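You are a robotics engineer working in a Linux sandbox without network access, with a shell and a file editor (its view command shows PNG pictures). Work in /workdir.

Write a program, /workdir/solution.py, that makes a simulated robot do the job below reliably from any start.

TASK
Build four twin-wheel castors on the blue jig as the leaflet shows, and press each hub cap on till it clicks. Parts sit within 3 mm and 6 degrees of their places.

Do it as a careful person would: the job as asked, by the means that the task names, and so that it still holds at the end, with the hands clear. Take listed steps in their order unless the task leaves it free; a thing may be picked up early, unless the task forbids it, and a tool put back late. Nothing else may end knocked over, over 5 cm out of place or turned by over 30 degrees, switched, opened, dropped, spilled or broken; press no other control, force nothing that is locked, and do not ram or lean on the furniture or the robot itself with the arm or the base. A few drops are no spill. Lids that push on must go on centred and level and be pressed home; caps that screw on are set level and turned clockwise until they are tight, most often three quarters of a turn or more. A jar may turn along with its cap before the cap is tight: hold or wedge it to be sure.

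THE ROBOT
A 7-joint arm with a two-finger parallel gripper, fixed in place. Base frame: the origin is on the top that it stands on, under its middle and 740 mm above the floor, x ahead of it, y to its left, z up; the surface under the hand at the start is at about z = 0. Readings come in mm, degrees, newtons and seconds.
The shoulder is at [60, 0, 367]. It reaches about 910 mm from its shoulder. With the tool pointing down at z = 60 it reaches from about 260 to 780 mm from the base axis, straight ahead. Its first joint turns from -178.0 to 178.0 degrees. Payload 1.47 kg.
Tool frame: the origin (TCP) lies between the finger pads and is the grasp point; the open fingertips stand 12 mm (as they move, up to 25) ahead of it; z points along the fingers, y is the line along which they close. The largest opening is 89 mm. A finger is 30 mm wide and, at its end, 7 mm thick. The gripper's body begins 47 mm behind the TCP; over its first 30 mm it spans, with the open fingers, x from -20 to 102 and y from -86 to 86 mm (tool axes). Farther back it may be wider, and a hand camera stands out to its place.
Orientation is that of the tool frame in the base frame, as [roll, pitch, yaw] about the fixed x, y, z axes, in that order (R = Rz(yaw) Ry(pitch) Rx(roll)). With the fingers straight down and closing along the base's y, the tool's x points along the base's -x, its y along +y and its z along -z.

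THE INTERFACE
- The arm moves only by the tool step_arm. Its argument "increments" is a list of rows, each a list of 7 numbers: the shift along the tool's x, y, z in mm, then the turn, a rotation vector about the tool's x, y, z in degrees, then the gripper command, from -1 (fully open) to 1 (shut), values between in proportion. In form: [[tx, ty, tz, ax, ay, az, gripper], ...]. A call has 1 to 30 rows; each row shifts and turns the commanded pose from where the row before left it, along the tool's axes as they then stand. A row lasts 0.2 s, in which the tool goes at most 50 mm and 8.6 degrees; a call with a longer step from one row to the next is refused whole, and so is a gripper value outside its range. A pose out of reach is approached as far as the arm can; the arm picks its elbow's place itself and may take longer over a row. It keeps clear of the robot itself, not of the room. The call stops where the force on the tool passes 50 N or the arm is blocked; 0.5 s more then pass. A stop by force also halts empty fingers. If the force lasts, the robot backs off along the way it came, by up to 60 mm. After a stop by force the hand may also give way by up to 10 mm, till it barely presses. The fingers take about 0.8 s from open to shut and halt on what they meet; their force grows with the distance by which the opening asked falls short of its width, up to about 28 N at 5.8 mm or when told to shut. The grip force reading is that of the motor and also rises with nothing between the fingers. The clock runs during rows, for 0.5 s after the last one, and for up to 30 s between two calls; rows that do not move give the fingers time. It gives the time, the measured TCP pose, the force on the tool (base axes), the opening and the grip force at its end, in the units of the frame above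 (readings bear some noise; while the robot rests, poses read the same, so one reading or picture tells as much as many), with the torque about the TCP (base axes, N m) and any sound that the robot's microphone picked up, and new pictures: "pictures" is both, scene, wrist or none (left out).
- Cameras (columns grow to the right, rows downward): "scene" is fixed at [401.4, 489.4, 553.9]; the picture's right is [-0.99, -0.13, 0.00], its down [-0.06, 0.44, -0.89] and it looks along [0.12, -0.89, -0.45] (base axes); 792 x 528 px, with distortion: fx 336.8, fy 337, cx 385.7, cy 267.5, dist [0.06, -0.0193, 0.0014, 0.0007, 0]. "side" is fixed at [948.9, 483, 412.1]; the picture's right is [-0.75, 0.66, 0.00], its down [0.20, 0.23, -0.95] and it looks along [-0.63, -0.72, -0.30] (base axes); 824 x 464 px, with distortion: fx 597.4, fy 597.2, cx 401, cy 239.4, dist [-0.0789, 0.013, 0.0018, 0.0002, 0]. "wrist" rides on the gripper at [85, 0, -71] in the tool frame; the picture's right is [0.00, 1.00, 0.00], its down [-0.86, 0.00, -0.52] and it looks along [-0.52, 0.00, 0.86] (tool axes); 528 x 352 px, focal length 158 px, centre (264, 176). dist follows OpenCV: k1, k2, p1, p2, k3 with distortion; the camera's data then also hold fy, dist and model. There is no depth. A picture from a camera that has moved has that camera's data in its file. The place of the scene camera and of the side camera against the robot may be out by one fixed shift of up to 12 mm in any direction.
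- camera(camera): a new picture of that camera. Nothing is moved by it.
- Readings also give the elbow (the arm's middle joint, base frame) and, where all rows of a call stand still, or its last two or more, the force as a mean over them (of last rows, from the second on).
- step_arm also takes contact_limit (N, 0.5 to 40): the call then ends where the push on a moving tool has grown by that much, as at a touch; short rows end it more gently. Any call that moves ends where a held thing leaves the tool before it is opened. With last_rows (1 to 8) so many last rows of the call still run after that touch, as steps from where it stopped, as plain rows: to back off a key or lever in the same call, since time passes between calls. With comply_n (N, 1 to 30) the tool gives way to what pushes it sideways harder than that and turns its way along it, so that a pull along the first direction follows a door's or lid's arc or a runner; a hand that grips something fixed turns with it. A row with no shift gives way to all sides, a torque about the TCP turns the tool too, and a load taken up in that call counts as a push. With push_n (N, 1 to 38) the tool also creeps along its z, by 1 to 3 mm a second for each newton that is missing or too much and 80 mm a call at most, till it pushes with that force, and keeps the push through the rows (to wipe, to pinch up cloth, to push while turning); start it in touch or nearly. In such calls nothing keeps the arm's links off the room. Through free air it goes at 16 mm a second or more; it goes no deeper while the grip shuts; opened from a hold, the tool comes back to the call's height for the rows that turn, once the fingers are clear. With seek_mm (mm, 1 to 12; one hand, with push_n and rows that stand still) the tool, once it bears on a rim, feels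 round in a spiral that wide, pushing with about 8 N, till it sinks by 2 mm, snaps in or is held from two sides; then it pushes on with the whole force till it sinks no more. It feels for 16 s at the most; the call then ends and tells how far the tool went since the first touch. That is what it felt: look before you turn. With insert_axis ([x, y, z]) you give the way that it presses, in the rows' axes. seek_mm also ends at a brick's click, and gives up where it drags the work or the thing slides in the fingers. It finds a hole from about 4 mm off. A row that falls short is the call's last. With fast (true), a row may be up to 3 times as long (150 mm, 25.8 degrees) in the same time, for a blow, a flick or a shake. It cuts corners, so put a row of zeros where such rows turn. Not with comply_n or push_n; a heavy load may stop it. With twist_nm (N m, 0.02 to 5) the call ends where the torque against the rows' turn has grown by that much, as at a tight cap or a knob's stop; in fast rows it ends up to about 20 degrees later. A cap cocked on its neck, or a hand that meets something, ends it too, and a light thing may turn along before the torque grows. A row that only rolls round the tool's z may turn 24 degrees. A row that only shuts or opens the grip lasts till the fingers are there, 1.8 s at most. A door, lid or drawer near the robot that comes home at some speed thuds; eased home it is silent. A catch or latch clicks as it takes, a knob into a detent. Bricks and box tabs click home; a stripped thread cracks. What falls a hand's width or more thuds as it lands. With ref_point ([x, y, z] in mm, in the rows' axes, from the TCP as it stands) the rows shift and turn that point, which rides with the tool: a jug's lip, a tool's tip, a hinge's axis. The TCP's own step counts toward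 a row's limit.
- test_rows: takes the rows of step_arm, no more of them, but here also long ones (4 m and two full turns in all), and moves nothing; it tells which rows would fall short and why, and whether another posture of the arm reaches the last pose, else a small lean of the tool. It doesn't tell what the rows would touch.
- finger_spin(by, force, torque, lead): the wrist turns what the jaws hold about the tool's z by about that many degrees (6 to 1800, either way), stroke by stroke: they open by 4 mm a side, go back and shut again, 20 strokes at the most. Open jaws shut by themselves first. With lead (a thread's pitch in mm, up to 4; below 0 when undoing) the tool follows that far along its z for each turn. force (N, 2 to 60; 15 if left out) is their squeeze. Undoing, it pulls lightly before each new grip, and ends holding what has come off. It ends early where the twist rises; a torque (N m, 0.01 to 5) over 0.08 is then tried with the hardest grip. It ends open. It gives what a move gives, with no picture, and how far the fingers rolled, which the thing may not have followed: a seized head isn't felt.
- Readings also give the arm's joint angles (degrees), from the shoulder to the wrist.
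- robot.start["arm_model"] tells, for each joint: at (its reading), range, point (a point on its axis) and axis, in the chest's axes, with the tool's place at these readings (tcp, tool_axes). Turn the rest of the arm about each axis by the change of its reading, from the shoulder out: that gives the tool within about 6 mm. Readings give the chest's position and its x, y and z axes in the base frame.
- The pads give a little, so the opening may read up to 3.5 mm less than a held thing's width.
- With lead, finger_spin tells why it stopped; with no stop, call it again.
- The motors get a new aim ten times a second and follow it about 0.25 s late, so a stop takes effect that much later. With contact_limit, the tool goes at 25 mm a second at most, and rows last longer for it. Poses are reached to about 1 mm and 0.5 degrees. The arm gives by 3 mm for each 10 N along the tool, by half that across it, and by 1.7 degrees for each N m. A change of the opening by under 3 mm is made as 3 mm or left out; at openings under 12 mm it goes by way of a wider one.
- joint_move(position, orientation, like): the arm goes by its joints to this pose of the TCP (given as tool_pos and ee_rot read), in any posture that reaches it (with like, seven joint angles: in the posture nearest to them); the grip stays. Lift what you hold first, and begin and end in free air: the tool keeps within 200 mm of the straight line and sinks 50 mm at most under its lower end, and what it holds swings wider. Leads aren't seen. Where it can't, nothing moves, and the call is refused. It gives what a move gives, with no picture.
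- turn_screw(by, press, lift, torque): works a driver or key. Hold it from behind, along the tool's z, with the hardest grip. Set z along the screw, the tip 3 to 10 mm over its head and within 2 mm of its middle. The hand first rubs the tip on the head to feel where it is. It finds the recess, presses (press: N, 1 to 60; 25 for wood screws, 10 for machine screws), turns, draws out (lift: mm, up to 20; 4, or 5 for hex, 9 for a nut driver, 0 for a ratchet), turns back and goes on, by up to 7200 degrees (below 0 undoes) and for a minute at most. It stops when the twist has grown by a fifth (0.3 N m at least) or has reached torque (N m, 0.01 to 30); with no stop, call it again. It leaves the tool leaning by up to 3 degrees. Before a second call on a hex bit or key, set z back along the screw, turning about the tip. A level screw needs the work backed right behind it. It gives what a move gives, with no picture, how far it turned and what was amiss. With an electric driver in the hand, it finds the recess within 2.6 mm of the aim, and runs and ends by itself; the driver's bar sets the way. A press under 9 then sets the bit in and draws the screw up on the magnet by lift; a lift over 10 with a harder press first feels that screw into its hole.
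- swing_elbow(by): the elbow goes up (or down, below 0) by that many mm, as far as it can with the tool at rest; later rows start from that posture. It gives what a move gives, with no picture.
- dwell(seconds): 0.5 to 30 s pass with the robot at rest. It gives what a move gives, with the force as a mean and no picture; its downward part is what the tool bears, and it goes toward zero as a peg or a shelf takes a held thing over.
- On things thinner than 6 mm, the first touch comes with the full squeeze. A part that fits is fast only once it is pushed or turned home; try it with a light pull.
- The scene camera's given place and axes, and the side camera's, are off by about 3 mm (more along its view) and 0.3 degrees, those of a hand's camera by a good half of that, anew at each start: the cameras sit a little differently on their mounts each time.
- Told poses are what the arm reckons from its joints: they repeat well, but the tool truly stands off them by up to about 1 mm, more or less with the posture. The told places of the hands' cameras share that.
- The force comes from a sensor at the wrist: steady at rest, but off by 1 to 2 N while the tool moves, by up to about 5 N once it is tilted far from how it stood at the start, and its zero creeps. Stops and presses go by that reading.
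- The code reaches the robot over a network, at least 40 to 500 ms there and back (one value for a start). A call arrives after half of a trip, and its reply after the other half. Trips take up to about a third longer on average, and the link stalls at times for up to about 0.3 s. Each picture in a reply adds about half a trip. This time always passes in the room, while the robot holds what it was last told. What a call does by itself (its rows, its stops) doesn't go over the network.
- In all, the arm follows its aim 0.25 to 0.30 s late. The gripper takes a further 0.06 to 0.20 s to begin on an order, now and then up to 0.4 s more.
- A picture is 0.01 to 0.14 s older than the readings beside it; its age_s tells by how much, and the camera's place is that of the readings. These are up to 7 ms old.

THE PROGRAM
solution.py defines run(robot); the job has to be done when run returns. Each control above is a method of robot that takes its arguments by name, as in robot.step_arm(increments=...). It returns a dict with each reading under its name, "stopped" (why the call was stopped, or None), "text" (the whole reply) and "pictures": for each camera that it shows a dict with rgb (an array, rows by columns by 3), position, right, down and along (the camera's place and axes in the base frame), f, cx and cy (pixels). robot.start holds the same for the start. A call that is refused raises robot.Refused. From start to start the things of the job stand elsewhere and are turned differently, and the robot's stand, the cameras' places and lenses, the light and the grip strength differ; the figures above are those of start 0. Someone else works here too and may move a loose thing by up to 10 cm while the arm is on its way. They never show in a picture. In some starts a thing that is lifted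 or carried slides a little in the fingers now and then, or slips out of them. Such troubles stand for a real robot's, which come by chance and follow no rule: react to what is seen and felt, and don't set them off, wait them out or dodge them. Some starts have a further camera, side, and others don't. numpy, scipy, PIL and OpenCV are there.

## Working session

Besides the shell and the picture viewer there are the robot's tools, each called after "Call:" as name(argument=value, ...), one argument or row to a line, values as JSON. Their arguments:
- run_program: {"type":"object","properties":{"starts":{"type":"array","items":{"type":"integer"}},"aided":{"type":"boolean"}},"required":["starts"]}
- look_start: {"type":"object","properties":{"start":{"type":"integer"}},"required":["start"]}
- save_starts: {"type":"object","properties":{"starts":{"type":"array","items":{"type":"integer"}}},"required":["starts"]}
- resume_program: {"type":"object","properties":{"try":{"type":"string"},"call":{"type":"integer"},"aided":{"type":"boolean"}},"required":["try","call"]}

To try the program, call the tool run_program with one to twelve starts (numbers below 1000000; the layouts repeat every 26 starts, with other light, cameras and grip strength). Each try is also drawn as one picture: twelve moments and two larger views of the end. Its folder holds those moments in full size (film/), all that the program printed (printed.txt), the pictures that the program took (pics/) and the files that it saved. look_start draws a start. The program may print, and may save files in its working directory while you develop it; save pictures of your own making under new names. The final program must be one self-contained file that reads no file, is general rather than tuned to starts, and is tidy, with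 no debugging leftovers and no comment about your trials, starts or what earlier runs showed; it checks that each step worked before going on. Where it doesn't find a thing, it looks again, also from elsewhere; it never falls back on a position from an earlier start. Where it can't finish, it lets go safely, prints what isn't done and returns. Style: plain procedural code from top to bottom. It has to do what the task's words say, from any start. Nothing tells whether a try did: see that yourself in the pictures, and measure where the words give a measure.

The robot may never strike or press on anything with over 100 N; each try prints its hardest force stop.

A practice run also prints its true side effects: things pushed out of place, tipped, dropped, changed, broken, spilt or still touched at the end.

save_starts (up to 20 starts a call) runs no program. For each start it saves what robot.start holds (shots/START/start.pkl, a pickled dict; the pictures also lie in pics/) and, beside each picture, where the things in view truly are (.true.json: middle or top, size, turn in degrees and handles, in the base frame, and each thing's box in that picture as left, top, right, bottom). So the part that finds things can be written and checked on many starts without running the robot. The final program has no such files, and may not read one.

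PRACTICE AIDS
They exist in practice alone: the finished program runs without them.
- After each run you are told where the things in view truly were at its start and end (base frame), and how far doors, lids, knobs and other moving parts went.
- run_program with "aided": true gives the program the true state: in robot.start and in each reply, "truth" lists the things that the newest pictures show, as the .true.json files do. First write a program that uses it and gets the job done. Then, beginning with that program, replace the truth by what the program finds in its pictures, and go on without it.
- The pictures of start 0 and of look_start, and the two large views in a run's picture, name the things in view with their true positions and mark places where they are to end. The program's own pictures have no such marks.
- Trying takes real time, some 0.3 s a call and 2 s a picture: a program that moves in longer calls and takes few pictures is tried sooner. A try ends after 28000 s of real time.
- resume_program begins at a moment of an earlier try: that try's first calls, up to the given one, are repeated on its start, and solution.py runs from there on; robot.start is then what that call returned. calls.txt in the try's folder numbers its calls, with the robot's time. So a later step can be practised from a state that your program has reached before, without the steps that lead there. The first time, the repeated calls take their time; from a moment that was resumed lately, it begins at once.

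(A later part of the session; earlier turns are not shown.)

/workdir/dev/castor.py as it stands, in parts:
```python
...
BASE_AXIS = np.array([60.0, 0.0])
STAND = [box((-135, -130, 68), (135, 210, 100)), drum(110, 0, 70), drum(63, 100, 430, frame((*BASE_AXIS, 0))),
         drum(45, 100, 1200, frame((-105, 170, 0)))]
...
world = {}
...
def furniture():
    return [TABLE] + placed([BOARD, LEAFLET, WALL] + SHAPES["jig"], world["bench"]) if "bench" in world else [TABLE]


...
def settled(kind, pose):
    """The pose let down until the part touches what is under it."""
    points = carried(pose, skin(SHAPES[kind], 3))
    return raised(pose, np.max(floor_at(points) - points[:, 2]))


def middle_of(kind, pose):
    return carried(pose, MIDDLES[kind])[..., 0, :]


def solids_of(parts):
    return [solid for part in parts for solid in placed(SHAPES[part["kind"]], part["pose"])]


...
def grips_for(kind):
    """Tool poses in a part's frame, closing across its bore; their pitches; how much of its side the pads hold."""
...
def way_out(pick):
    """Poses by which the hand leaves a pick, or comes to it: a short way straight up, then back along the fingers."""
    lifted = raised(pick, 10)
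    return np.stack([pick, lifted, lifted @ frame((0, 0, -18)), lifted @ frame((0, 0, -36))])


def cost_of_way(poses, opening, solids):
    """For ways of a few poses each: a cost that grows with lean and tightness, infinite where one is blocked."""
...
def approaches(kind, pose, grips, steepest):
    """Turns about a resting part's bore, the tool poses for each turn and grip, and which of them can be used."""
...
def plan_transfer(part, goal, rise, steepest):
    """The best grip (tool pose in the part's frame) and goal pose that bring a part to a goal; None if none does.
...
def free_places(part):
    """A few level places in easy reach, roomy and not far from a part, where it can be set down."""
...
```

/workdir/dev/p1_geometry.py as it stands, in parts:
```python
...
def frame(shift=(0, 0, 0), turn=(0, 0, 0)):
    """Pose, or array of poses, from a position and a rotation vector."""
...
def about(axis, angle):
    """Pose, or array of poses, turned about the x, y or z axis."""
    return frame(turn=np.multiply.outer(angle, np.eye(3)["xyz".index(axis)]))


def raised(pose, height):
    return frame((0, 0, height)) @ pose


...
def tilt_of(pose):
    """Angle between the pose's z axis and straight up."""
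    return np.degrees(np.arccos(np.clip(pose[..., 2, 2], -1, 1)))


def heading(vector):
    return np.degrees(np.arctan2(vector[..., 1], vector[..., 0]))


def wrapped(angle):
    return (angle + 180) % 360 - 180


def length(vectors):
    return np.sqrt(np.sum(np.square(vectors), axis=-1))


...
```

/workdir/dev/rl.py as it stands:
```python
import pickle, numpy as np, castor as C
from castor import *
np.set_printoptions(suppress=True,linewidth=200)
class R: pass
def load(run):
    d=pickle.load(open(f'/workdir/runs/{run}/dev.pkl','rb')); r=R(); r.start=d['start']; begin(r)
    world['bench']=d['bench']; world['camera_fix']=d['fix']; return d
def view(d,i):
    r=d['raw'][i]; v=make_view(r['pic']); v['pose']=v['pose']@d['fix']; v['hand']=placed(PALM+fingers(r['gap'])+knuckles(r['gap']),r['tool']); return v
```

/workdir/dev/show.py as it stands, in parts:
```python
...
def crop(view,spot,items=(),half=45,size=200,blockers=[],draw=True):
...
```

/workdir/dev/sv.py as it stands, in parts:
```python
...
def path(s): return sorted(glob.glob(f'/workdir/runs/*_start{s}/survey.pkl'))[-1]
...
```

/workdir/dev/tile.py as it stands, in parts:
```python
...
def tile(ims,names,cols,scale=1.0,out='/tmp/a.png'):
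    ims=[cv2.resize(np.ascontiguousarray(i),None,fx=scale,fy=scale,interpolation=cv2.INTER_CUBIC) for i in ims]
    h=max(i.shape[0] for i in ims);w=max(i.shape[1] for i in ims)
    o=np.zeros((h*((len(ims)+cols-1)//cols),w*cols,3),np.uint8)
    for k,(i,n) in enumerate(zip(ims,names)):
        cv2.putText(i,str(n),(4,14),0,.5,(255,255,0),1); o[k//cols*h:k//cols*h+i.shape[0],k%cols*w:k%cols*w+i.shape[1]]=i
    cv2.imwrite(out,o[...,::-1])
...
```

```bash
cd /workdir/runs; rm -rf 021_start31/pics; ls -la 021_start31 | head; echo; grep "body" 021_start36/log.txt | cut -c1-170 | tail -n 20;  grep "check [234]" 021_start36/log.txt | cut -c1-130; grep -B3 "TROUBLE" 021_start43/log.txt | cut -c1-170 | tail -n 24
```

```text
total 5168
drwxr-xr-x  3 agent agent    4096 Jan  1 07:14 .
drwxr-xr-x 52 agent agent    4096 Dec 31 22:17 ..
-rw-r--r--  1 agent agent  558931 Jan  1  1970 calls.txt
drwxr-xr-x  2 agent agent    4096 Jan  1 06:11 film
-rw-r--r--  1 agent agent 1554548 Jan  1  1970 film.png
-rw-r--r--  1 agent agent  230044 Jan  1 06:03 log.txt
-rw-r--r--  1 agent agent       0 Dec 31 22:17 printed.txt
-rw-r--r--  1 agent agent 2914025 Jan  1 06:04 replies.txt
-rw-r--r--  1 agent agent      92 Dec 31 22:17 solution.py

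 692.6 v63 PLAN 0 body [396. -93.   9.] cost 16.2 [-69.   0.   0.] [84.  0.  0.]
 701.3 v64 track body 0.63 [-0.1 -0.6 -0. ] [-0.  -0.  -4.1] | true-est [0.1, -1.9, 0.0]
 709.6 v64 grip body 46.0 27.7 [ 0.3  0.  -0.3] [-0.1 -0.1  0.1]
 721.7 v65 held body [0.32 0.36] [-0.5 -0.4  0. ] [ 0.2 -0.5 -0.8] [ 0.   1.  -1.8] [-0.1  2.7  1.2]  | true-est [2.7, -2.0, -0.5]
 732.4 v65 thread body [0.8 0.3 0.4] [ 0.1 -0.1  0.8] True 
 736.0 v66 PLAN 1 body [615. 126.   9.] cost 16.7 [-78.  -0.  -0.] [97.  0.  0.]
 747.2 v67 track body 0.66 [ 0.3 -0.6 -0. ] [-0.  -0.   0.3] | true-est [-0.5, -1.8, 0.0]
 755.7 v67 grip body 45.2 28.2 [-0.1  0.  -0.2] [-0.3  0.4 -0.1]
 766.9 v68 held body [0.4  0.44] [-0.9 -0.5  0. ] [ 0.8 -0.5 -2.9] [ 0.   0.4 -0.1] [-0.  -1.6 -0.4]  | true-est [0.4, 0.0, -1.6]
 777.2 v68 thread body [0.8 0.3 0.9] [-0.1  0.1  1.5] True 
 781.1 v69 PLAN 2 body [ 354. -194.    9.] cost 16.5 [56.  0. -0.] [-105.    0.    0.]
 790.5 v70 track body 0.69 [ 0.8  0.1 -0. ] [-0.  -0.   0.2] | true-est [-1.1, -0.6, 0.0]
 798.2 v70 grip body 45.2 27.6 [ 0.  -0.3  0. ] [0.6 0.4 0.3]
 810.3 v71 held body [0.45 0.47] [-1.4  0.5  0. ] [-0.5  0.6 -1.7] [-0.1  0.8 -0.9] [ 0.   0.9 -0.4]  | true-est [0.0, -1.2, -0.8]
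 820.6 v71 thread body [ 0.5 -0.7  0.7] [ 0.2 -0.4  0.8] True 
 824.0 v72 PLAN 3 body [753. 189.   9.] cost 22.0 [-37.  -6.  -8.] [67.  9. -4.]
 836.1 v73 track body 0.65 [ 0.4 -0.4 -0. ] [0.  0.  3.6] | true-est [-0.3, -0.2, 0.0]
 844.0 v73 grip body 45.2 27.6 [0.  0.1 0.2] [0.3 0.5 0. ]
 853.4 v74 held body [0.43 0.49] [-0.6 -0.7  0. ] [ 0.4 -0.4 -1.9] [-0.   0.6 -1. ] [-0.  -2.3 -1. ]  | true-est [0.9, 1.4, -0.2]
 864.2 v74 thread body [0.9 0.4 0.3] [-0.6  0.2  1. ] True 
 736.0 v66 check 2 -> 3 [  0. -14. -15.  51.   8.] [-0.1 -0.4] 9.6 | true-est [0.5, 0.5, 0.4]
 781.1 v69 check 2 -> 3 [  0.  -9. -20.  46.   5.] [-0.4 -0.5] -0.3 | true-est [0.8, 0.8, 0.4]
 824.0 v72 check 2 -> 3 [  0.  -8. -13.  49.   8.] [-0.5  0.4] 1.6 | true-est [0.3, -1.4, 0.4]
 867.9 v75 check 2 -> 3 [ 0. -3.  2. 61. 31.] [ 0.2 -0.3] 0.3 | true-est [-0.2, 2.0, 0.4]
 906.8 v78 check 3 -> 4 [  0. -25. -22.  37.  99.] [-0.6 -0.1] 0.0 | true-est [-0.0, -0.6, -0.2]
 943.1 v81 check 3 -> 4 [  0. -23. -23.  42. 100.] [0.2 0.2] -0.0 | true-est [-0.3, -0.2, -0.2]
 977.7 v84 check 3 -> 4 [  0. -27. -31.  28. 106.] [-0.5  0.6] 0.0 | true-est [-0.9, -0.1, -0.2]
1020.9 v87 check 3 -> 4 [  0. -17. -25.  34.  97.] [ 1.1 -0.4] -0.0 | true-est [-0.5, 0.1, -0.2]
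1125.0 v95 check 4 -> 5 [  0. -26. -23.  23.  86.] [-0.1  0.1] 0.0
1244.6 v103 check 4 -> 5 [  0. -28. -27.  27.  87.] [ 0.  -0.1] 0.0
1365.9 v111 check 4 -> 5 [  0. -28. -22.  15.  74.] [-0.2  0.1] -0.0
1486.6 v119 check 4 -> 5 [  0. -27. -25.  22.  85.] [0.5 0. ] 0.0
 722.0 v76 check 2 -> 3 [ 0. -3.  1. 67. 11.] [ 0.8 -0.7] -0.7 | true-est [2.2, 0.3, 0.4]
 722.0 v76 PLAN 1 body [344. 125.   9.] cost 33.3 [116. -18.  -9.] [-46.  14.  14.]
 731.0 v77 track body 0.05 [3.5 6.3 0. ] [-0.  -0.  -6.4] | true-est [-42.0, -45.6, 0.0]
 731.0 v77 TROUBLE the body is no longer where it was
--
1358.1 v137 press [ 1.  -0.7 -0.5] [-3.4  1.  -9.5] [-1.9  1.1 23. ] snap
1360.3 v137 STAGE cap [ 414. -402.    5.] cost 35.8 [-30.  18.  31.] [ 319. -351.    9.] [-0. -0.  0.]
1368.5 v138 track cap 0.49 [ 0.1 -0.2 -0. ] [-0.  0.  0.]
1374.3 v138 TROUBLE the fingers met something on the way to the cap
--
1495.0 v156 STOCK lacking [0, 0, 0, 0] fix [ 1.3 -0.6  1.3]
1495.0 v156 STAGE cap [ 414. -402.    6.] cost 36.9 [-30.  19.  33.] [ 319. -351.    9.] [-0. -0.  0.]
1504.4 v157 track cap 0.49 [-0.3  0.1 -0. ] [ 0. -0. -0.]
1509.8 v157 TROUBLE the fingers met something on the way to the cap
--
1631.1 v175 STOCK lacking [0, 0, 0, 0] fix [ 1.3 -0.6  1.3]
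1631.1 v175 STAGE cap [ 414. -402.    5.] cost 35.5 [-31.  18.  30.] [ 319. -351.    9.] [ 0. -0. -0.]
1640.0 v176 track cap 0.49 [-0.3 -0.2 -0. ] [ 0. -0. -0.]
1646.0 v176 TROUBLE the fingers met something on the way to the cap
--
1767.3 v194 STOCK lacking [0, 0, 0, 0] fix [ 1.3 -0.6  1.3]
1767.3 v194 STAGE cap [ 414. -402.    6.] cost 36.2 [-28.  17.  32.] [ 319. -351.    9.] [ 0. -0.  0.]
1776.0 v195 track cap 0.47 [-0.2 -0.5 -0.1] [-0.  -0.1 -0. ]
1781.6 v195 TROUBLE the fingers met something on the way to the cap
```

```bash
cd /workdir/dev; cat > t_show.py <<'E'
from rl import *
import sys,show,tile
# usage: run n1 n2 ... : crops with and without overlays
d=load(sys.argv[1]); ims=[];names=[]
for n in map(int,sys.argv[2:]):
    for m,what,fit,parts in d['log']:
        if m==n:
            v=view(d,n); ims.append(show.crop(v,middle_of(*fit),[fit],half=60 if fit[0]=='body' else 35,size=300)); names.append(f'v{n} {what}')
            t=d['raw'][n]['truth']; N={'pin':'axle pin','wheel':'orange wheel','body':'castor body'}
            if t and fit[0] in N:
                x=min([x for x in t if x['name']==N[fit[0]]],key=lambda x:length(x['centre']-fit[1][:3,3])); print(n,what,'true yaw',x['yaw']+90,'tilt',x['tilt'],'est',heading(fit[1][:2,0]).round(1),'tool',heading(d['raw'][n]['tool'][:2,0]).round(1))
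tile.tile(ims,names,min(len(ims),5),out='/tmp/a.png')
E
python t_show.py 021_start36 64 65 66 67 68; cp /tmp/a.png /tmp/b.png; python t_show.py 021_start43 138 157 176 195; grep -A3 "^1368.3\|^1368.5\|^136[89]\.\|^137[0-4]\." ../runs/021_start43/replies.txt | cut -c1-330 | head -6; grep -A4 "^1767\|STAGE" ../runs/021_start43/log.txt | tail -n 12 | cut -c1-160; grep "insp cap" ../runs/021_start43/log.txt | tail -n 3
```

```text
64 track true yaw -45.0 tilt 0 est -48.9 tool -84.7
65 held true yaw 143.0 tilt 1 est 133.2 tool 95.1
66 check true yaw 145.0 tilt 0 est 144.7 tool 96.8
67 track true yaw -45.0 tilt 0 est -45.0 tool -65.1
68 held true yaw 135.0 tilt 0 est 135.2 tool 115.2
1368.5 rows 1 {} pos [420.0, -433.1, 71.5] F [0.8, 0.4, 0.0] gap 38.1 J [-55.2, 71.2, -2.0, 47.8, 14.8, 94.9, 19.6] stop None {}
1369.7 rows 1 {} pos [420.0, -433.1, 71.5] F [0.7, 0.1, -0.1] gap 38.1 J [-55.2, 71.2, -2.0, 47.8, 14.8, 94.9, 19.6] stop None {}
1372.0 rows 4 {'contact_limit': 8} pos [416.5, -412.0, 43.2] F [0.7, 0.0, 0.0] gap 38.1 J [-54.1, 68.0, -1.9, 58.8, 15.3, 87.3, 17.9] stop None {}
1373.3 rows 4 {'contact_limit': 5} pos [417.1, -413.0, 41.5] F [1.1, -0.3, 1.1] gap 38.1 J [-54.0, 68.2, -2.0, 58.7, 15.3, 86.9, 18.1] stop stopped in row 3: the force on the tool changed by as much as was asked; the commanded pose now lies on the row's line, as far along as the tool got {'stopped in row 3': "the force on the to
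1374.3 rows 1 {} pos [416.4, -412.2, 50.7] F [0.4, 0.6, 0.1] gap 38.1 J [-54.0, 67.1, -2.1, 59.3, 15.3, 87.8, 18.2] stop None {}
1375.8 rows 2 {} pos [416.7, -412.4, 51.2] F [0.7, 0.4, 0.2] gap 45.9 J [-54.1, 67.1, -2.0, 59.2, 15.3, 87.8, 18.2] stop None {'mean force': [0.59, 0.44, 0.26]}
1767.3 v194 STOCK lacking [0, 0, 0, 0] fix [ 1.3 -0.6  1.3]
1767.3 v194 STAGE cap [ 414. -402.    6.] cost 36.2 [-28.  17.  32.] [ 319. -351.    9.] [ 0. -0.  0.]
1776.0 v195 track cap 0.47 [-0.2 -0.5 -0.1] [-0.  -0.1 -0. ]
1781.6 v195 TROUBLE the fingers met something on the way to the cap
1809.3 v198 check 4 -> 4 [  0. -72. -77.  92. 258.] [-1.  0.] 0.0 | true-est [0.5, 0.3, -0.2]
1902.1 v213 insp cap 0.52 -> cap 0.61 tilt 30.0 [ 136. -375.    9.]
--
1902.1 v213 STAGE cap [ 414. -402.    4.] cost 31.2 [-28.   5.   9.] [ 319. -351.    9.] [ -0.  -0. -20.]
1911.0 v214 track cap 0.47 [-0.4  0.4  0. ] [ 0.1 -0.  -0. ]
1917.7 v214 grip cap 24.8 27.8 [0.1 0.1 0.3] [ 0.2  0.2 -0.1]
1949.9 v217 insp cap 0 -> cap 0.49 tilt 0.0 [  38. -320.   15.]
1949.9 v217 PLAN 3 cap [ 317. -351.    9.] cost 21.0 [-6. -0.  0.] [-3. -0. -0.]
1767.3 v194 insp cap 0.55 -> cap 0.62 tilt 37.0 [ 136. -375.   11.]
1902.1 v213 insp cap 0.52 -> cap 0.61 tilt 30.0 [ 136. -375.    9.]
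1949.9 v217 insp cap 0 -> cap 0.49 tilt 0.0 [  38. -320.   15.]
```

View /tmp/b.png

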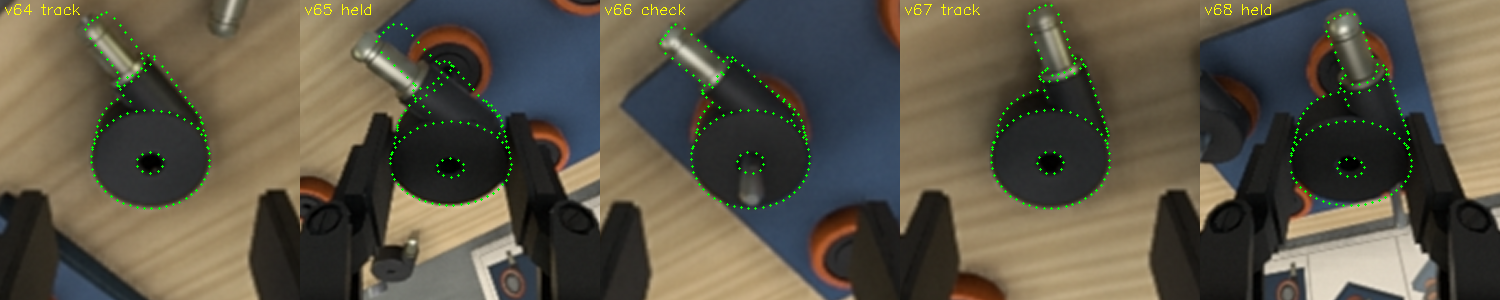

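View /tmp/a.png

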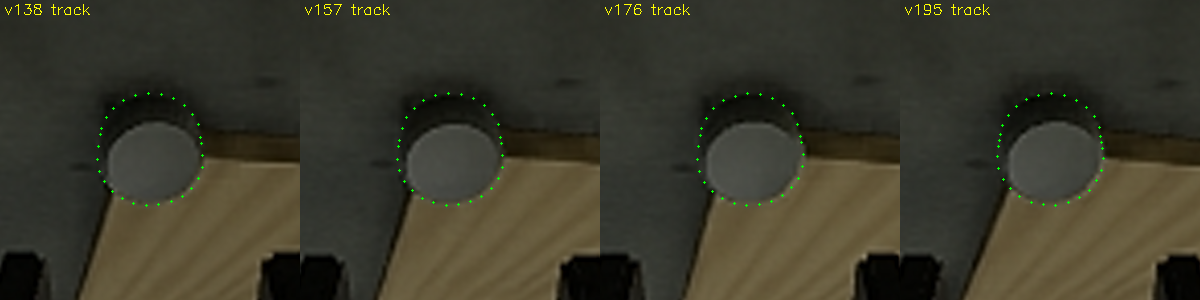

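```bash
cd /workdir/dev; cat > t_yaw.py <<'E'
from rl import *
import sys,glob,os,re
rows=[]
for f in sorted(glob.glob('/workdir/runs/02*')):
    if not os.path.exists(f+'/dev.pkl'): continue
    d=pickle.load(open(f+'/dev.pkl','rb')); prev=None
    for n,what,fit,parts in d['log']:
        if what in('track','held','check') and fit[0]=='body' and d['raw'][n]['truth']:
            t=[x for x in d['raw'][n]['truth'] if x['name']=='castor body']
            x=min(t,key=lambda x:length(x['centre']-fit[1][:3,3])); y=x['yaw']+90
            rel=wrapped(y-(heading(d['raw'][n]['tool'][:2,1])+90)); err=wrapped(heading(fit[1][:2,0])-y)
            if what=='track': prev=[f[-7:],n,round(rel),round(err,1)]
            elif what=='held' and prev: prev+=[round(rel),round(err,1),d['raw'][n]['gap'],round(180-tilt_of(d['raw'][n]['tool']))]
            elif prev and len(prev)>4: rows.append(prev+[round(err,1)]); prev=None
print('run n | rel@track err | rel@held err gap lean | check err')
for r in sorted(rows,key=lambda r:r[2]): print(*r)
E
python t_yaw.py; cat > t_b.py <<'E'
from rl import *
import time
d=load('020_start5'); world['loose']=d['stocks'][-1][1]; world['stacks']=d['stacks']
part=[p for p in world['loose'] if p['kind']=='pin'][0]
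for dz in (0,-0.3,-0.6):
  b=heading(np.array([2,451.])-BASE_AXIS)
  part['pose']=raised(settled('pin',frame((-24,479,0))@about('z',-48)@about('y',99)),dz)
  grips,pitch,hold=grips_for('pin'); turns,picks,can=approaches('pin',part['pose'],grips,72); can&=hold>=4.5
  things=STAND+furniture()[2:4]+solids_of(sum(world['stacks'],world['loose']))
  r,c=np.nonzero(can&(np.abs(pitch)<=70)); W=way_out(picks[r,c]); cost=cost_of_way(W,22,things)
  print(dz,part['pose'][2,3].round(2),[(int(p),round(float(k))) for p,k in zip(pitch[c],cost) if k<np.inf],len(c))
  print([ (s[:2].round().tolist(),(p:=plan_transfer(part,frame(s),40,70)) and round(p['cost'])) for s in free_places(part)])
E
OMP_NUM_THREADS=1 python t_b.py
```

```text
run n | rel@track err | rel@held err gap lean | check err
start43 74 -159 -1.0 -159 -0.3 45.6 20 -0.7
start17 46 -158 -1.1 -160 0.6 45.5 21 -0.7
start43 105 -140 -0.8 -139 -1.3 45.9 20 -0.5
start17 49 -139 -0.2 -140 0.4 46.1 20 -1.5
start10 67 -120 -0.0 -121 0.1 45.3 10 0.1
start17 55 -120 -0.6 -124 -0.1 44.4 0 -0.9
start22 55 -120 -0.3 -120 0.2 45.1 0 -0.7
start43 111 -120 -0.4 -120 -0.5 45.6 0 -1.8
start36 73 -116 -0.5 -120 -0.8 45.2 10 0.4
start10 61 20 0.3 20 0.4 45.3 0 -0.1
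start17 52 20 0.2 20 0.5 45.2 0 -0.3
start22 46 20 0.3 19 0.5 45.5 10 -0.9
start22 52 20 0.4 19 0.2 45.1 0 0.1
start36 67 20 0.0 20 0.2 45.2 0 -0.2
start27 81 21 -0.0 20 0.0 45.2 0 -0.3
start27 50 40 -0.3 42 -1.4 46.1 0 -1.0
start36 64 40 -3.9 48 -9.8 45.2 0 -0.3
start43 108 40 0.2 41 -0.6 45.9 1 0.6
start27 84 42 -0.6 40 2.0 46.4 10 0.5
start10 58 59 -0.0 60 0.3 45.3 0 -0.2
start36 70 60 -0.1 60 -1.1 45.2 0 -0.3
start22 49 61 0.0 60 -0.0 45.1 0 0.6
start10 64 62 0.3 60 -0.0 45.3 0 -0.4
start27 47 62 -0.5 57 1.4 44.9 1 -0.6
0 12.71 [(-70, 26), (-60, 29), (-60, 31), (60, 33), (60, 35), (70, 30)] 82
[([-20.0, 450.0], 89), ([-20.0, 350.0], None), ([60.0, 510.0], 89), ([60.0, 290.0], None)]
-0.3 12.41 [(-60, 29), (-60, 31), (60, 33), (60, 35)] 66
[([-20.0, 450.0], 89), ([-20.0, 350.0], None), ([60.0, 510.0], 89), ([60.0, 290.0], None)]
-0.6 12.11 [(-60, 29), (60, 33)] 56
[([-20.0, 450.0], 87), ([-20.0, 350.0], None), ([60.0, 510.0], 86), ([60.0, 290.0], None)]
```

```bash
cd /workdir/dev; ls -la; wc -l p[0-9]_*.py; cat p1_geometry.py p2_motion.py
```

```text
total 272
drwxr-xr-x 3 agent agent  4096 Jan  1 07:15 .
drwxr-xr-x 7 agent agent  4096 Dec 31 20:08 ..
drwxr-xr-x 2 agent agent  4096 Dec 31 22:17 __pycache__
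-rw-r--r-- 1 agent agent 69184 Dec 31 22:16 castor.py
-rw-r--r-- 1 agent agent   402 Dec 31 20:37 data.py
-rw-r--r-- 1 agent agent  3728 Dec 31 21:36 devrun.py
-rw-r--r-- 1 agent agent  2658 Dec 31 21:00 fit_centres.py
-rw-r--r-- 1 agent agent  1493 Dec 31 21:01 fit_dims.py
-rw-r--r-- 1 agent agent  1698 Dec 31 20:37 fit_jig.py
-rw-r--r-- 1 agent agent  2028 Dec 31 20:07 geo.py
-rw-r--r-- 1 agent agent   775 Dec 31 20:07 kin0.py
-rw-r--r-- 1 agent agent  3537 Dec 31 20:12 lib0.py
-rwxr-xr-x 1 agent agent    55 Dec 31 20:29 mk.sh
-rw-r--r-- 1 agent agent   918 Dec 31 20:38 mosaic.py
-rw-r--r-- 1 agent agent  9349 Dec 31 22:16 p1_geometry.py
-rw-r--r-- 1 agent agent  9683 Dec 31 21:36 p2_motion.py
-rw-r--r-- 1 agent agent 15580 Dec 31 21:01 p3_vision.py
-rw-r--r-- 1 agent agent 10739 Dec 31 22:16 p4_parts.py
-rw-r--r-- 1 agent agent  6730 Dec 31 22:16 p5_grasp.py
-rw-r--r-- 1 agent agent 17103 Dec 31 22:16 p6_work.py
-rw-r--r-- 1 agent agent   474 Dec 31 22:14 rl.py
-rw-r--r-- 1 agent agent   657 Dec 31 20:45 show.py
-rw-r--r-- 1 agent agent   283 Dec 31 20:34 sv.py
-rw-r--r-- 1 agent agent   850 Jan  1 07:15 t_b.py
-rw-r--r-- 1 agent agent   717 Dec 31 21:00 t_c.py
-rw-r--r-- 1 agent agent   699 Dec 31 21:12 t_dev.py
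-rw-r--r-- 1 agent agent  1177 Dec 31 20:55 t_find.py
-rw-r--r-- 1 agent agent   633 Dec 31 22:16 t_plain.py
-rw-r--r-- 1 agent agent   652 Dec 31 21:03 t_plan.py
-rw-r--r-- 1 agent agent   636 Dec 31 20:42 t_rod.py
-rw-r--r-- 1 agent agent   459 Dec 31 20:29 t_rough.py
-rw-r--r-- 1 agent agent   804 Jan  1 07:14 t_show.py
-rw-r--r-- 1 agent agent   861 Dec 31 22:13 t_slide.py
-rw-r--r-- 1 agent agent   635 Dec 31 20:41 t_spots.py
-rw-r--r-- 1 agent agent   547 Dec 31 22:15 t_stack.py
-rw-r--r-- 1 agent agent   991 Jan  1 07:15 t_yaw.py
-rw-r--r-- 1 agent agent   700 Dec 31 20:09 tile.py
-rw-r--r-- 1 agent agent    92 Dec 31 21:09 wrapper.py
  228 p1_geometry.py
  209 p2_motion.py
  294 p3_vision.py
  224 p4_parts.py
  123 p5_grasp.py
  330 p6_work.py
 1408 total
"""Builds four twin-wheel castors on the blue jig: axle pins, wheels, bodies, wheels, hub caps.

Lengths are in mm and angles in degrees. A pose is a 4 x 4 matrix in the robot's base frame.
A part's own frame stands on the middle of its underside, with z along its bore.
The bench frame stands on the table under the jig's middle, with x toward the leaflet.
"""
import itertools

import cv2
import numpy as np
from scipy.spatial.transform import Rotation


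# ---------------------------------------------------------------- geometry

def frame(shift=(0, 0, 0), turn=(0, 0, 0)):
    """Pose, or array of poses, from a position and a rotation vector."""
    shift, turn = np.broadcast_arrays(np.asarray(shift, float), np.asarray(turn, float))
    pose = np.zeros(shift.shape[:-1] + (4, 4))
    matrix = Rotation.from_rotvec(np.radians(turn.reshape(-1, 3))).as_matrix()
    pose[..., :3, :3] = matrix.reshape(shift.shape[:-1] + (3, 3))
    pose[..., :3, 3] = shift
    pose[..., 3, 3] = 1
    return pose


def about(axis, angle):
    """Pose, or array of poses, turned about the x, y or z axis."""
    return frame(turn=np.multiply.outer(angle, np.eye(3)["xyz".index(axis)]))


def raised(pose, height):
    return frame((0, 0, height)) @ pose


def turn_of(pose):
    return np.degrees(Rotation.from_matrix(pose[..., :3, :3]).as_rotvec())


def tilt_of(pose):
    """Angle between the pose's z axis and straight up."""
    return np.degrees(np.arccos(np.clip(pose[..., 2, 2], -1, 1)))


def heading(vector):
    return np.degrees(np.arctan2(vector[..., 1], vector[..., 0]))


def wrapped(angle):
    return (angle + 180) % 360 - 180


def length(vectors):
    return np.sqrt(np.sum(np.square(vectors), axis=-1))


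def unit(vectors):
    return vectors / np.maximum(length(vectors), 1e-9)[..., None]


def carried(pose, points):
    """Points of a pose's own frame in the outer frame."""
    return np.asarray(points) @ np.swapaxes(pose[..., :3, :3], -1, -2) + pose[..., None, :3, 3]


def within(pose, points):
    """Points of the outer frame in a pose's own frame."""
    return (points - pose[:3, 3]) @ pose[:3, :3]


def grid(*axes):
    return np.array(list(itertools.product(*axes)), float)


def circle(radius, spacing):
    """Unit vectors round a level circle, about that far apart on it."""
    angles = np.linspace(0, 2 * np.pi, max(8, int(2 * np.pi * radius / spacing)), endpoint=False)
    return np.column_stack([np.cos(angles), np.sin(angles), 0 * angles])


def box(low, high, pose=np.eye(4)):
    low, high = np.minimum(low, high), np.maximum(low, high)
    return {"pose": pose @ frame((low + high) / 2), "half": (high - low) / 2, "round": False, "fillet": 0}


def drum(radius, bottom, top, pose=np.eye(4), fillet=0):
    return {"pose": pose @ frame((0, 0, (bottom + top) / 2)), "round": True, "fillet": fillet,
            "half": np.array([radius, radius, (top - bottom) / 2])}


def placed(solids, pose):
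    return [dict(solid, pose=pose @ solid["pose"]) for solid in solids]


def skin(solids, spacing):
    """Points spread over the surfaces of solids."""
    found = []
    for solid in solids:
        half = solid["half"]
        steps = [np.linspace(-h, h, int(np.ceil(2 * h / spacing)) + 1) for h in half]
        if solid["round"]:
            rim = circle(half[0], spacing) * half
            points = np.vstack([rim + (0, 0, z) for z in steps[2]] + [grid([0], [0], steps[2][[0, -1]])])
        else:
            points = grid(*steps)
            points = points[(np.abs(points) > half - 1e-6).any(axis=1)]
        found.append(carried(solid["pose"], points))
    return np.vstack(found)


def distance_to(solids, points, reach=60.0):
    """Distance of each point from the nearest solid, below 0 inside one and at most reach."""
    flat = points.reshape(-1, 3)
    nearest = np.full(len(flat), reach)
    low, high = flat.min(axis=0), flat.max(axis=0)
    for solid in solids:
        middle, span = solid["pose"][:3, 3], np.abs(solid["pose"][:3, :3]) @ solid["half"] + reach
        if (middle + span < low).any() or (middle - span > high).any():
            continue
        x, y, z = np.abs(within(solid["pose"], flat)).T
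        sides = [np.hypot(x, y) - solid["half"][0]] if solid["round"] else [x - solid["half"][0], y - solid["half"][1]]
        beyond = np.array(sides + [z - solid["half"][2]])
        outside = np.sqrt(np.square(np.maximum(beyond, 0)).sum(axis=0))
        nearest = np.minimum(nearest, outside + np.minimum(beyond.max(axis=0), 0))
    return nearest.reshape(points.shape[:-1])


def hidden_by(solids, eye, points):
    """Which points cannot be seen from the eye because a solid is in the way."""
    hidden = np.zeros(len(points), bool)
    if not len(points):
        return hidden
    middle = points.mean(axis=0)
    sight, size = eye - middle, length(points - middle).max()
    for solid in solids:
        offset = solid["pose"][:3, 3] - middle
        if length(offset - sight * np.clip(offset @ sight / (sight @ sight), 0, 1)) > size + length(solid["half"]):
            continue
        half = solid["half"] - 0.3 - 0.3 * solid["fillet"]
        start = within(solid["pose"], points)
        way = within(solid["pose"], eye) - start + 1e-9
        ends = np.sort([(-half - start) / way, (half - start) / way], axis=0)
        enter, leave = ends[0].max(axis=1), ends[1].min(axis=1)
        if solid["round"]:
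            square = np.sum(way[:, :2] ** 2, axis=1)
            closest = -np.sum(start[:, :2] * way[:, :2], axis=1) / square
            miss = length(start[:, :2] + closest[:, None] * way[:, :2])
            chord = np.sqrt(np.maximum(half[0] ** 2 - miss ** 2, 0) / square)
            enter, leave = np.maximum(enter, closest - chord), np.minimum(leave, closest + chord)
        hidden |= np.maximum(enter, 0) < np.minimum(leave, 1)
    return hidden


# ---------------------------------------------------------------- the kit and the robot

BOARD_TOP, JIG_TOP, POCKET_FLOOR = 9.0, 25.0, 21.0
BOARD_HALF, JIG_HALF = np.array([140.0, 370.0]), 90.0
POCKETS = grid((-46, 46), (-46, 46), [POCKET_FLOOR])
STEM_AXIS = frame((0, -15.5, 9), (0, 90, 0))
SHAPES = {
    "pin": [drum(12, 0, 4), drum(4, 4, 56), drum(2.3, 56, 60)],
    "wheel": [drum(25, 0, 15.5, fillet=3)],
    "body": [drum(22.5, 0, 18), drum(8.4, 0, 30.4, STEM_AXIS), drum(5.3, 30.4, 52.3, STEM_AXIS, fillet=2)],
    "cap": [drum(12, 0, 11.7, fillet=1)],
    "jig": [box((-89.6, -89.6, BOARD_TOP), (89.6, 89.6, JIG_TOP - 1))],
    "pocket": [],
}
STEPS = ["pin", "wheel", "body", "wheel", "cap"]
SEATS = [POCKET_FLOOR, 25.4, 40.6, 58.5, 74.5]
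PIN_TOP = 81.0
PIN_LYING = 99.0
MIDDLES = {"pin": (0, 0, 30), "wheel": (0, 0, 7.75), "body": (0, 0, 9), "cap": (0, 0, 6),
           "jig": (0, 0, 0), "pocket": (0, 0, 0)}
ATTITUDES = {"pin": ("upright", "lying"), "wheel": ("upright", "lying"), "body": ("upright", "overturned"),
             "cap": ("upright", "lying", "overturned")}
# Circles that show on the faces, as centre and radius.
MARKS = {
    "pin": [],
    "wheel": [((0, 0, z), radius) for z in (0.4, 15.1) for radius in (5.1, 11.8, 19.3)],
    "body": [((0, 0, z), 5) for z in (0, 18)],
    "cap": [((0, 0, 0), 4.2)],
    "jig": [((x, y, JIG_TOP), 12.7) for x, y, _ in POCKETS],
    "pocket": [((0, 0, JIG_TOP - POCKET_FLOOR), 12.7)],
}
# How a part is gripped: its width, heights for the grip's middle, the stretch of its side that the pads can press.
GRIPS = {"pin": (8, (20, 30, 44), (7, 56)), "wheel": (50, (8,), (3, 12.6)), "body": (47, (9,), (0.5, 17.5)),
         "cap": (24, (6, 8), (1, 11))}
BODY_YAWS = np.array([0, -20, -40, -60, 180, 160, 140, 120])
CLEARANCE = 14
TABLE = box((-3000, -3000, -100), (3000, 3000, 0))
PART_ZONE = box((-3000, -3000, -100), (3000, 3000, 70))
BOARD = box((*-BOARD_HALF, 0), (*BOARD_HALF, BOARD_TOP))
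LEAFLET = box((0, -290, 0), (150, 290, 305), frame((157, 0, 0), (0, 32, 0)))
WALL = box((420, -3000, 0), (600, 3000, 2000))

BASE_AXIS = np.array([60.0, 0.0])
STAND = [box((-135, -130, 68), (135, 210, 100)), drum(110, 0, 70), drum(63, 100, 430, frame((*BASE_AXIS, 0))),
         drum(45, 100, 1200, frame((-105, 170, 0)))]
FULL_OPENING = 88.8
FINGER_HALF_WIDTH = 15.5
PALM = [box((-21, -51, -80), (29, 51, -47)), box((-37, -51, -150), (37, 51, -80)),
        box((-58, -18, -116), (-30, 18, -77)), drum(42, -200, -150)]
CAMERA_MOUNT = frame((85, 0, -71), (0, -31, 0))
CAMERA_BODY = [box((-13, -14, -25), (13, 14, 0), CAMERA_MOUNT), box((-70, -6, -19), (-13, 6, -10), CAMERA_MOUNT)]
DOWN = about("x", 180)


def tip_depth(opening):
    """How far the fingertips stand ahead of the TCP; they swing on 55 mm links."""
    return np.sqrt(55 ** 2 - (opening / 2 - 9) ** 2) - 30


def fingers(opening):
    inner, tip = opening / 2, tip_depth(opening)
    steps = [(7, tip - 12, tip), (14, tip - 30, tip - 12), (20, tip - 48, tip - 30)]
    return [box((-FINGER_HALF_WIDTH, side * inner, top), (FINGER_HALF_WIDTH, side * (inner + thick), end))
            for side in (-1, 1) for thick, top, end in steps]


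def knuckles(opening):
    inner, tip = opening / 2, tip_depth(opening)
    return [solid for side in (-1, 1) for solid in (
        box((-16, side * (inner + 3), tip - 70), (16, side * (inner + 27), tip - 44)),
        box((-8, side * (inner + 20), -80), (8, side * min(inner + 52, 88), tip - 56)))]


# What the program knows at the moment.
world = {}


# ---------------------------------------------------------------- where the arm can go

def arm_at(angles):
    """Tool poses, joint points and joint axes for rows of joint angles."""
    model = world["arm"]
    link = np.tile(frame(world["chest"]), (len(angles), 1, 1))
    points, axes = [], []
    for point, axis, change in zip(model["point"], model["axis"], (angles - model["at"]).T):
        points.append(link[:, :3, :3] @ point + link[:, :3, 3])
        axes.append(link[:, :3, :3] @ axis)
        joint = frame(turn=np.outer(change, unit(axis)))
        joint[:, :3, 3] = point - joint[:, :3, :3] @ point
        link = link @ joint
    tool = frame(model["tcp"])
    tool[:3, :3] = model["tool_axes"].T
    return link @ tool, np.stack(points, axis=1), np.stack(axes, axis=1)


def polar(poses):
    """Tool poses as bearing from the base axis, radius, height, twist against the bearing and lean."""
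    offset = poses[..., :2, 3] - BASE_AXIS
    bearing = heading(offset)
    upright = about("z", -bearing) @ poses @ DOWN
    twist = np.degrees(np.arctan2(upright[..., 1, 0] - upright[..., 0, 1], upright[..., 0, 0] + upright[..., 1, 1]))
    lean = turn_of(upright @ about("z", -twist))
    return np.stack([bearing, length(offset), poses[..., 2, 3], twist, lean[..., 0], lean[..., 1]], axis=-1)


def from_polar(values):
    bearing, radius, height, twist, lean_x, lean_y = np.moveaxis(values, -1, 0)
    zero = 0 * radius
    leaning = frame(np.stack([radius, zero, height], axis=-1), np.stack([lean_x, lean_y, zero], axis=-1))
    return frame((*BASE_AXIS, 0)) @ about("z", bearing) @ leaning @ about("z", twist) @ DOWN


def postures(poses):
    """Elbow-up joint angles for tool poses, and whether each lies well inside the joints' ranges."""
    values = polar(poses)
    angles = np.tile([0.0, 10, 0, 135, 0, 30, 0], (len(poses), 1))
    angles[:, 0], angles[:, 6] = values[:, 0], -values[:, 3]
    low, high = world["arm"]["range"].T + [(5, 5, 5, 35, 10, 10, 10), (-5, -5, -5, -4, -10, -10, -10)]
    ease = np.array([1, 1, 0.1, 1, 1, 1, 1])
    for _ in range(25):
        tool, points, axes = arm_at(angles)
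        error = np.hstack([(poses - tool)[:, :3, 3] / 300, np.radians(turn_of(poses @ np.linalg.inv(tool)))])
        if length(error).max() < 1e-3:
            break
        effect = np.dstack([np.cross(axes, tool[:, None, :3, 3] - points) / 300, axes]) * ease[:, None]
        pull = np.linalg.solve(effect.transpose(0, 2, 1) @ effect + 2e-4 * np.eye(6), error[..., None])
        step = np.degrees(effect @ pull)[..., 0] * ease
        angles = np.clip(angles + step * 25 / np.maximum(np.abs(step).max(axis=1, keepdims=True), 25), low, high)
    return angles, (length(error) < 3e-3) & (np.abs(angles[:, 2]) < 25)


def furniture():
    return [TABLE] + placed([BOARD, LEAFLET, WALL] + SHAPES["jig"], world["bench"]) if "bench" in world else [TABLE]


def obstacles(but=None):
    parts = world["loose"] + sum(world["stacks"], [])
    return STAND + furniture() + [solid for part in parts if part is not but
                                  for solid in placed(SHAPES[part["kind"]], part["pose"])]


def reachable(poses):
    """Which tool poses the arm takes with its wrist, forearm and elbow clear of the room."""
    angles, good = postures(poses)
    points = arm_at(angles)[1]
    elbow, wrist, flange = points[:, 3], points[:, 5], points[:, 6]
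    links = np.stack([elbow, (elbow + wrist) / 2, wrist, flange + (flange - poses[:, :3, 3]) / 2], axis=1)
    return good & (distance_to(furniture() + STAND[:1] + STAND[3:], links, 90.0).min(axis=1) > 62)


def room_for_hand(poses, opening, solids, reach=20.0):
    """Least distance of the hand from the solids at each tool pose; its bulky parts count as 4 mm wider."""
    fine = skin(fingers(opening), 8)
    coarse = skin(PALM + CAMERA_BODY + knuckles(opening), 14)
    return np.minimum(distance_to(solids, carried(poses, fine), reach).min(axis=-1),
                      distance_to(solids, carried(poses, coarse), reach + 4).min(axis=-1) - 4)


def room_for_load(poses, solids, reach=20.0):
    held = world["held"]
    if held is None:
        return np.full(len(poses), reach)
    points = carried(held["pose"], skin(SHAPES[held["kind"]], 6))
    return distance_to(solids, carried(poses, points), reach).min(axis=-1)


def line(start, end, shift=40.0, turn=8.0):
    """Poses along the straight way from one pose to another, no step being longer than asked."""
    way, spin = (end - start)[:3, 3], turn_of(np.linalg.inv(start) @ end)
    count = int(np.ceil(max(length(way) / shift, length(spin) / turn, 1e-3)))
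    share = np.arange(1, count + 1) / count
    return frame(np.outer(share, way)) @ start @ frame(turn=np.outer(share, spin))


def arc(start, end, shift=40.0, turn=8.0):
    """Poses along a way round the base axis on which the last joint never passes its end."""
    first, last = polar(start), polar(end)

    def poses_at(shares):
        values = first + np.outer(shares, last - first)
        values[:, 1] = 1 / ((1 - shares) / first[1] + shares / last[1])
        return from_polar(values)

    shares = np.linspace(0, 1, 101)
    poses = poses_at(shares)
    steps = np.linalg.inv(poses[:-1]) @ poses[1:]
    spent = np.cumsum([0, *np.maximum(length(steps[:, :3, 3]) / shift, length(turn_of(steps)) / turn) + 1e-9])
    return poses_at(np.interp(np.linspace(0, spent[-1], int(np.ceil(spent[-1])) + 1)[1:], spent, shares))


def gate(pose, height, radii):
    """The pose lifted to a height and brought within a range of radii from the base axis."""
    offset = pose[:2, 3] - BASE_AXIS
    shift = unit(offset) * (np.clip(length(offset), *radii) - length(offset))
    return frame((*shift, max(0, height - pose[2, 3]))) @ pose


def is_near(start, end):
    return len(arc(start, end)) <= 3


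def route(start, end, opening):
    """The two corners of the lowest clear way between two tool poses: up, across and down. None if there is none."""
    solids = obstacles()
    lowest = min(start[2, 3], end[2, 3])
    for rise, radii in itertools.product((0, 30, 60, 100, 150, 220), ((0, 2000), (270, 660), (340, 580))):
        first, last = gate(start, lowest + rise, radii), gate(end, lowest + rise, radii)
        legs = [(arc(first, last, 12.0, 5.0), 10 if is_near(first, last) else 19),
                (line(start, first, 12.0, 5.0), 2.5), (line(last, end, 12.0, 5.0), 2.5)]
        if all(min(room_for_hand(poses, opening, solids).min(), room_for_load(poses, solids).min()) > margin
               for poses, margin in legs) and reachable(np.concatenate([poses[::-3] for poses, _ in legs])).all():
            return first, last
    return None


# ---------------------------------------------------------------- moving

def take_reply(reply):
    """Notes the readings of a call that may have moved the arm."""
    world["reply"] = reply
    world["tool"] = frame(reply["tool_pos"], Rotation.from_euler("xyz", np.radians(reply["ee_rot"])).as_rotvec(True))
    world["heard"] += str(reply.get("heard", ""))


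def follow(poses, **options):
    """Sends the tool through poses. Returns False if a touch that was asked for ended the move."""
    grip = float(np.clip(1 - 2 * world["opening"] / FULL_OPENING, -1, 1))
    for first in range(0, len(poses), 30):
        chain = np.array([world["aim"], *poses[first:first + 30]])
        steps = np.linalg.inv(chain[:-1]) @ chain[1:]
        rows = [[*step[:3, 3].tolist(), *turn_of(step).tolist(), grip] for step in steps]
        take_reply(world["robot"].step_arm(increments=rows, **options))
        stopped, tool = world["reply"]["stopped"], world["tool"]
        short = any("out of reach" in name for name in world["reply"]) or length((tool - chain[-1])[:3, 3]) > 22
        if stopped or short:
            world["aim"] = tool
            if "contact_limit" in options and "as much as was asked" in str(stopped):
                return False
            raise RuntimeError(f"the arm stopped early ({stopped or 'short of its aim'})")
        world["aim"] = chain[-1]
        if length(np.subtract(world["reply"]["force"], world["rest_force"])) < 1.5:
            error = np.linalg.inv(chain[-1]) @ tool
            world["aim"] = chain[-1] @ frame(0.3 * error[:3, 3], 0.3 * turn_of(error))
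    return True


def move(end, shift=40.0, **options):
    return follow(line(world["aim"], end, shift, shift / 5), **options)


def set_opening(opening):
    world["opening"] = opening
    follow([world["aim"]] * 2)


def take_posture(pose):
    """Goes by the joints to a pose in free air, since long moves by rows let the elbow drift to the side."""
    robot, turn = world["robot"], Rotation.from_matrix(pose[:3, :3]).as_euler("xyz", degrees=True)
    try:
        take_reply(robot.joint_move(position=pose[:3, 3].tolist(), orientation=turn.tolist(),
                                    like=postures(pose[None])[0][0].tolist()))
    except robot.Refused:
        follow(arc(world["aim"], pose))
        return
    world["aim"] = world["tool"]
    if world["reply"]["stopped"]:
        raise RuntimeError(f"the arm stopped early ({world['reply']['stopped']})")


def travel(end):
    """Takes the hand and what it holds to a pose by a clear way."""
    corners = route(world["aim"], end, world["reply"]["finger_gap"])
    if corners is None:
        raise RuntimeError("no clear way")
    first, last = corners
    if length(first - world["aim"]).max() > 1:
        move(first)
    if is_near(first, last):
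        follow(arc(world["aim"], last))
    else:
        for pose in arc(first, last, 150.0, 60.0):
            take_posture(pose)
    move(end)
    world["rest_force"] = np.array(world["reply"]["force"])
```

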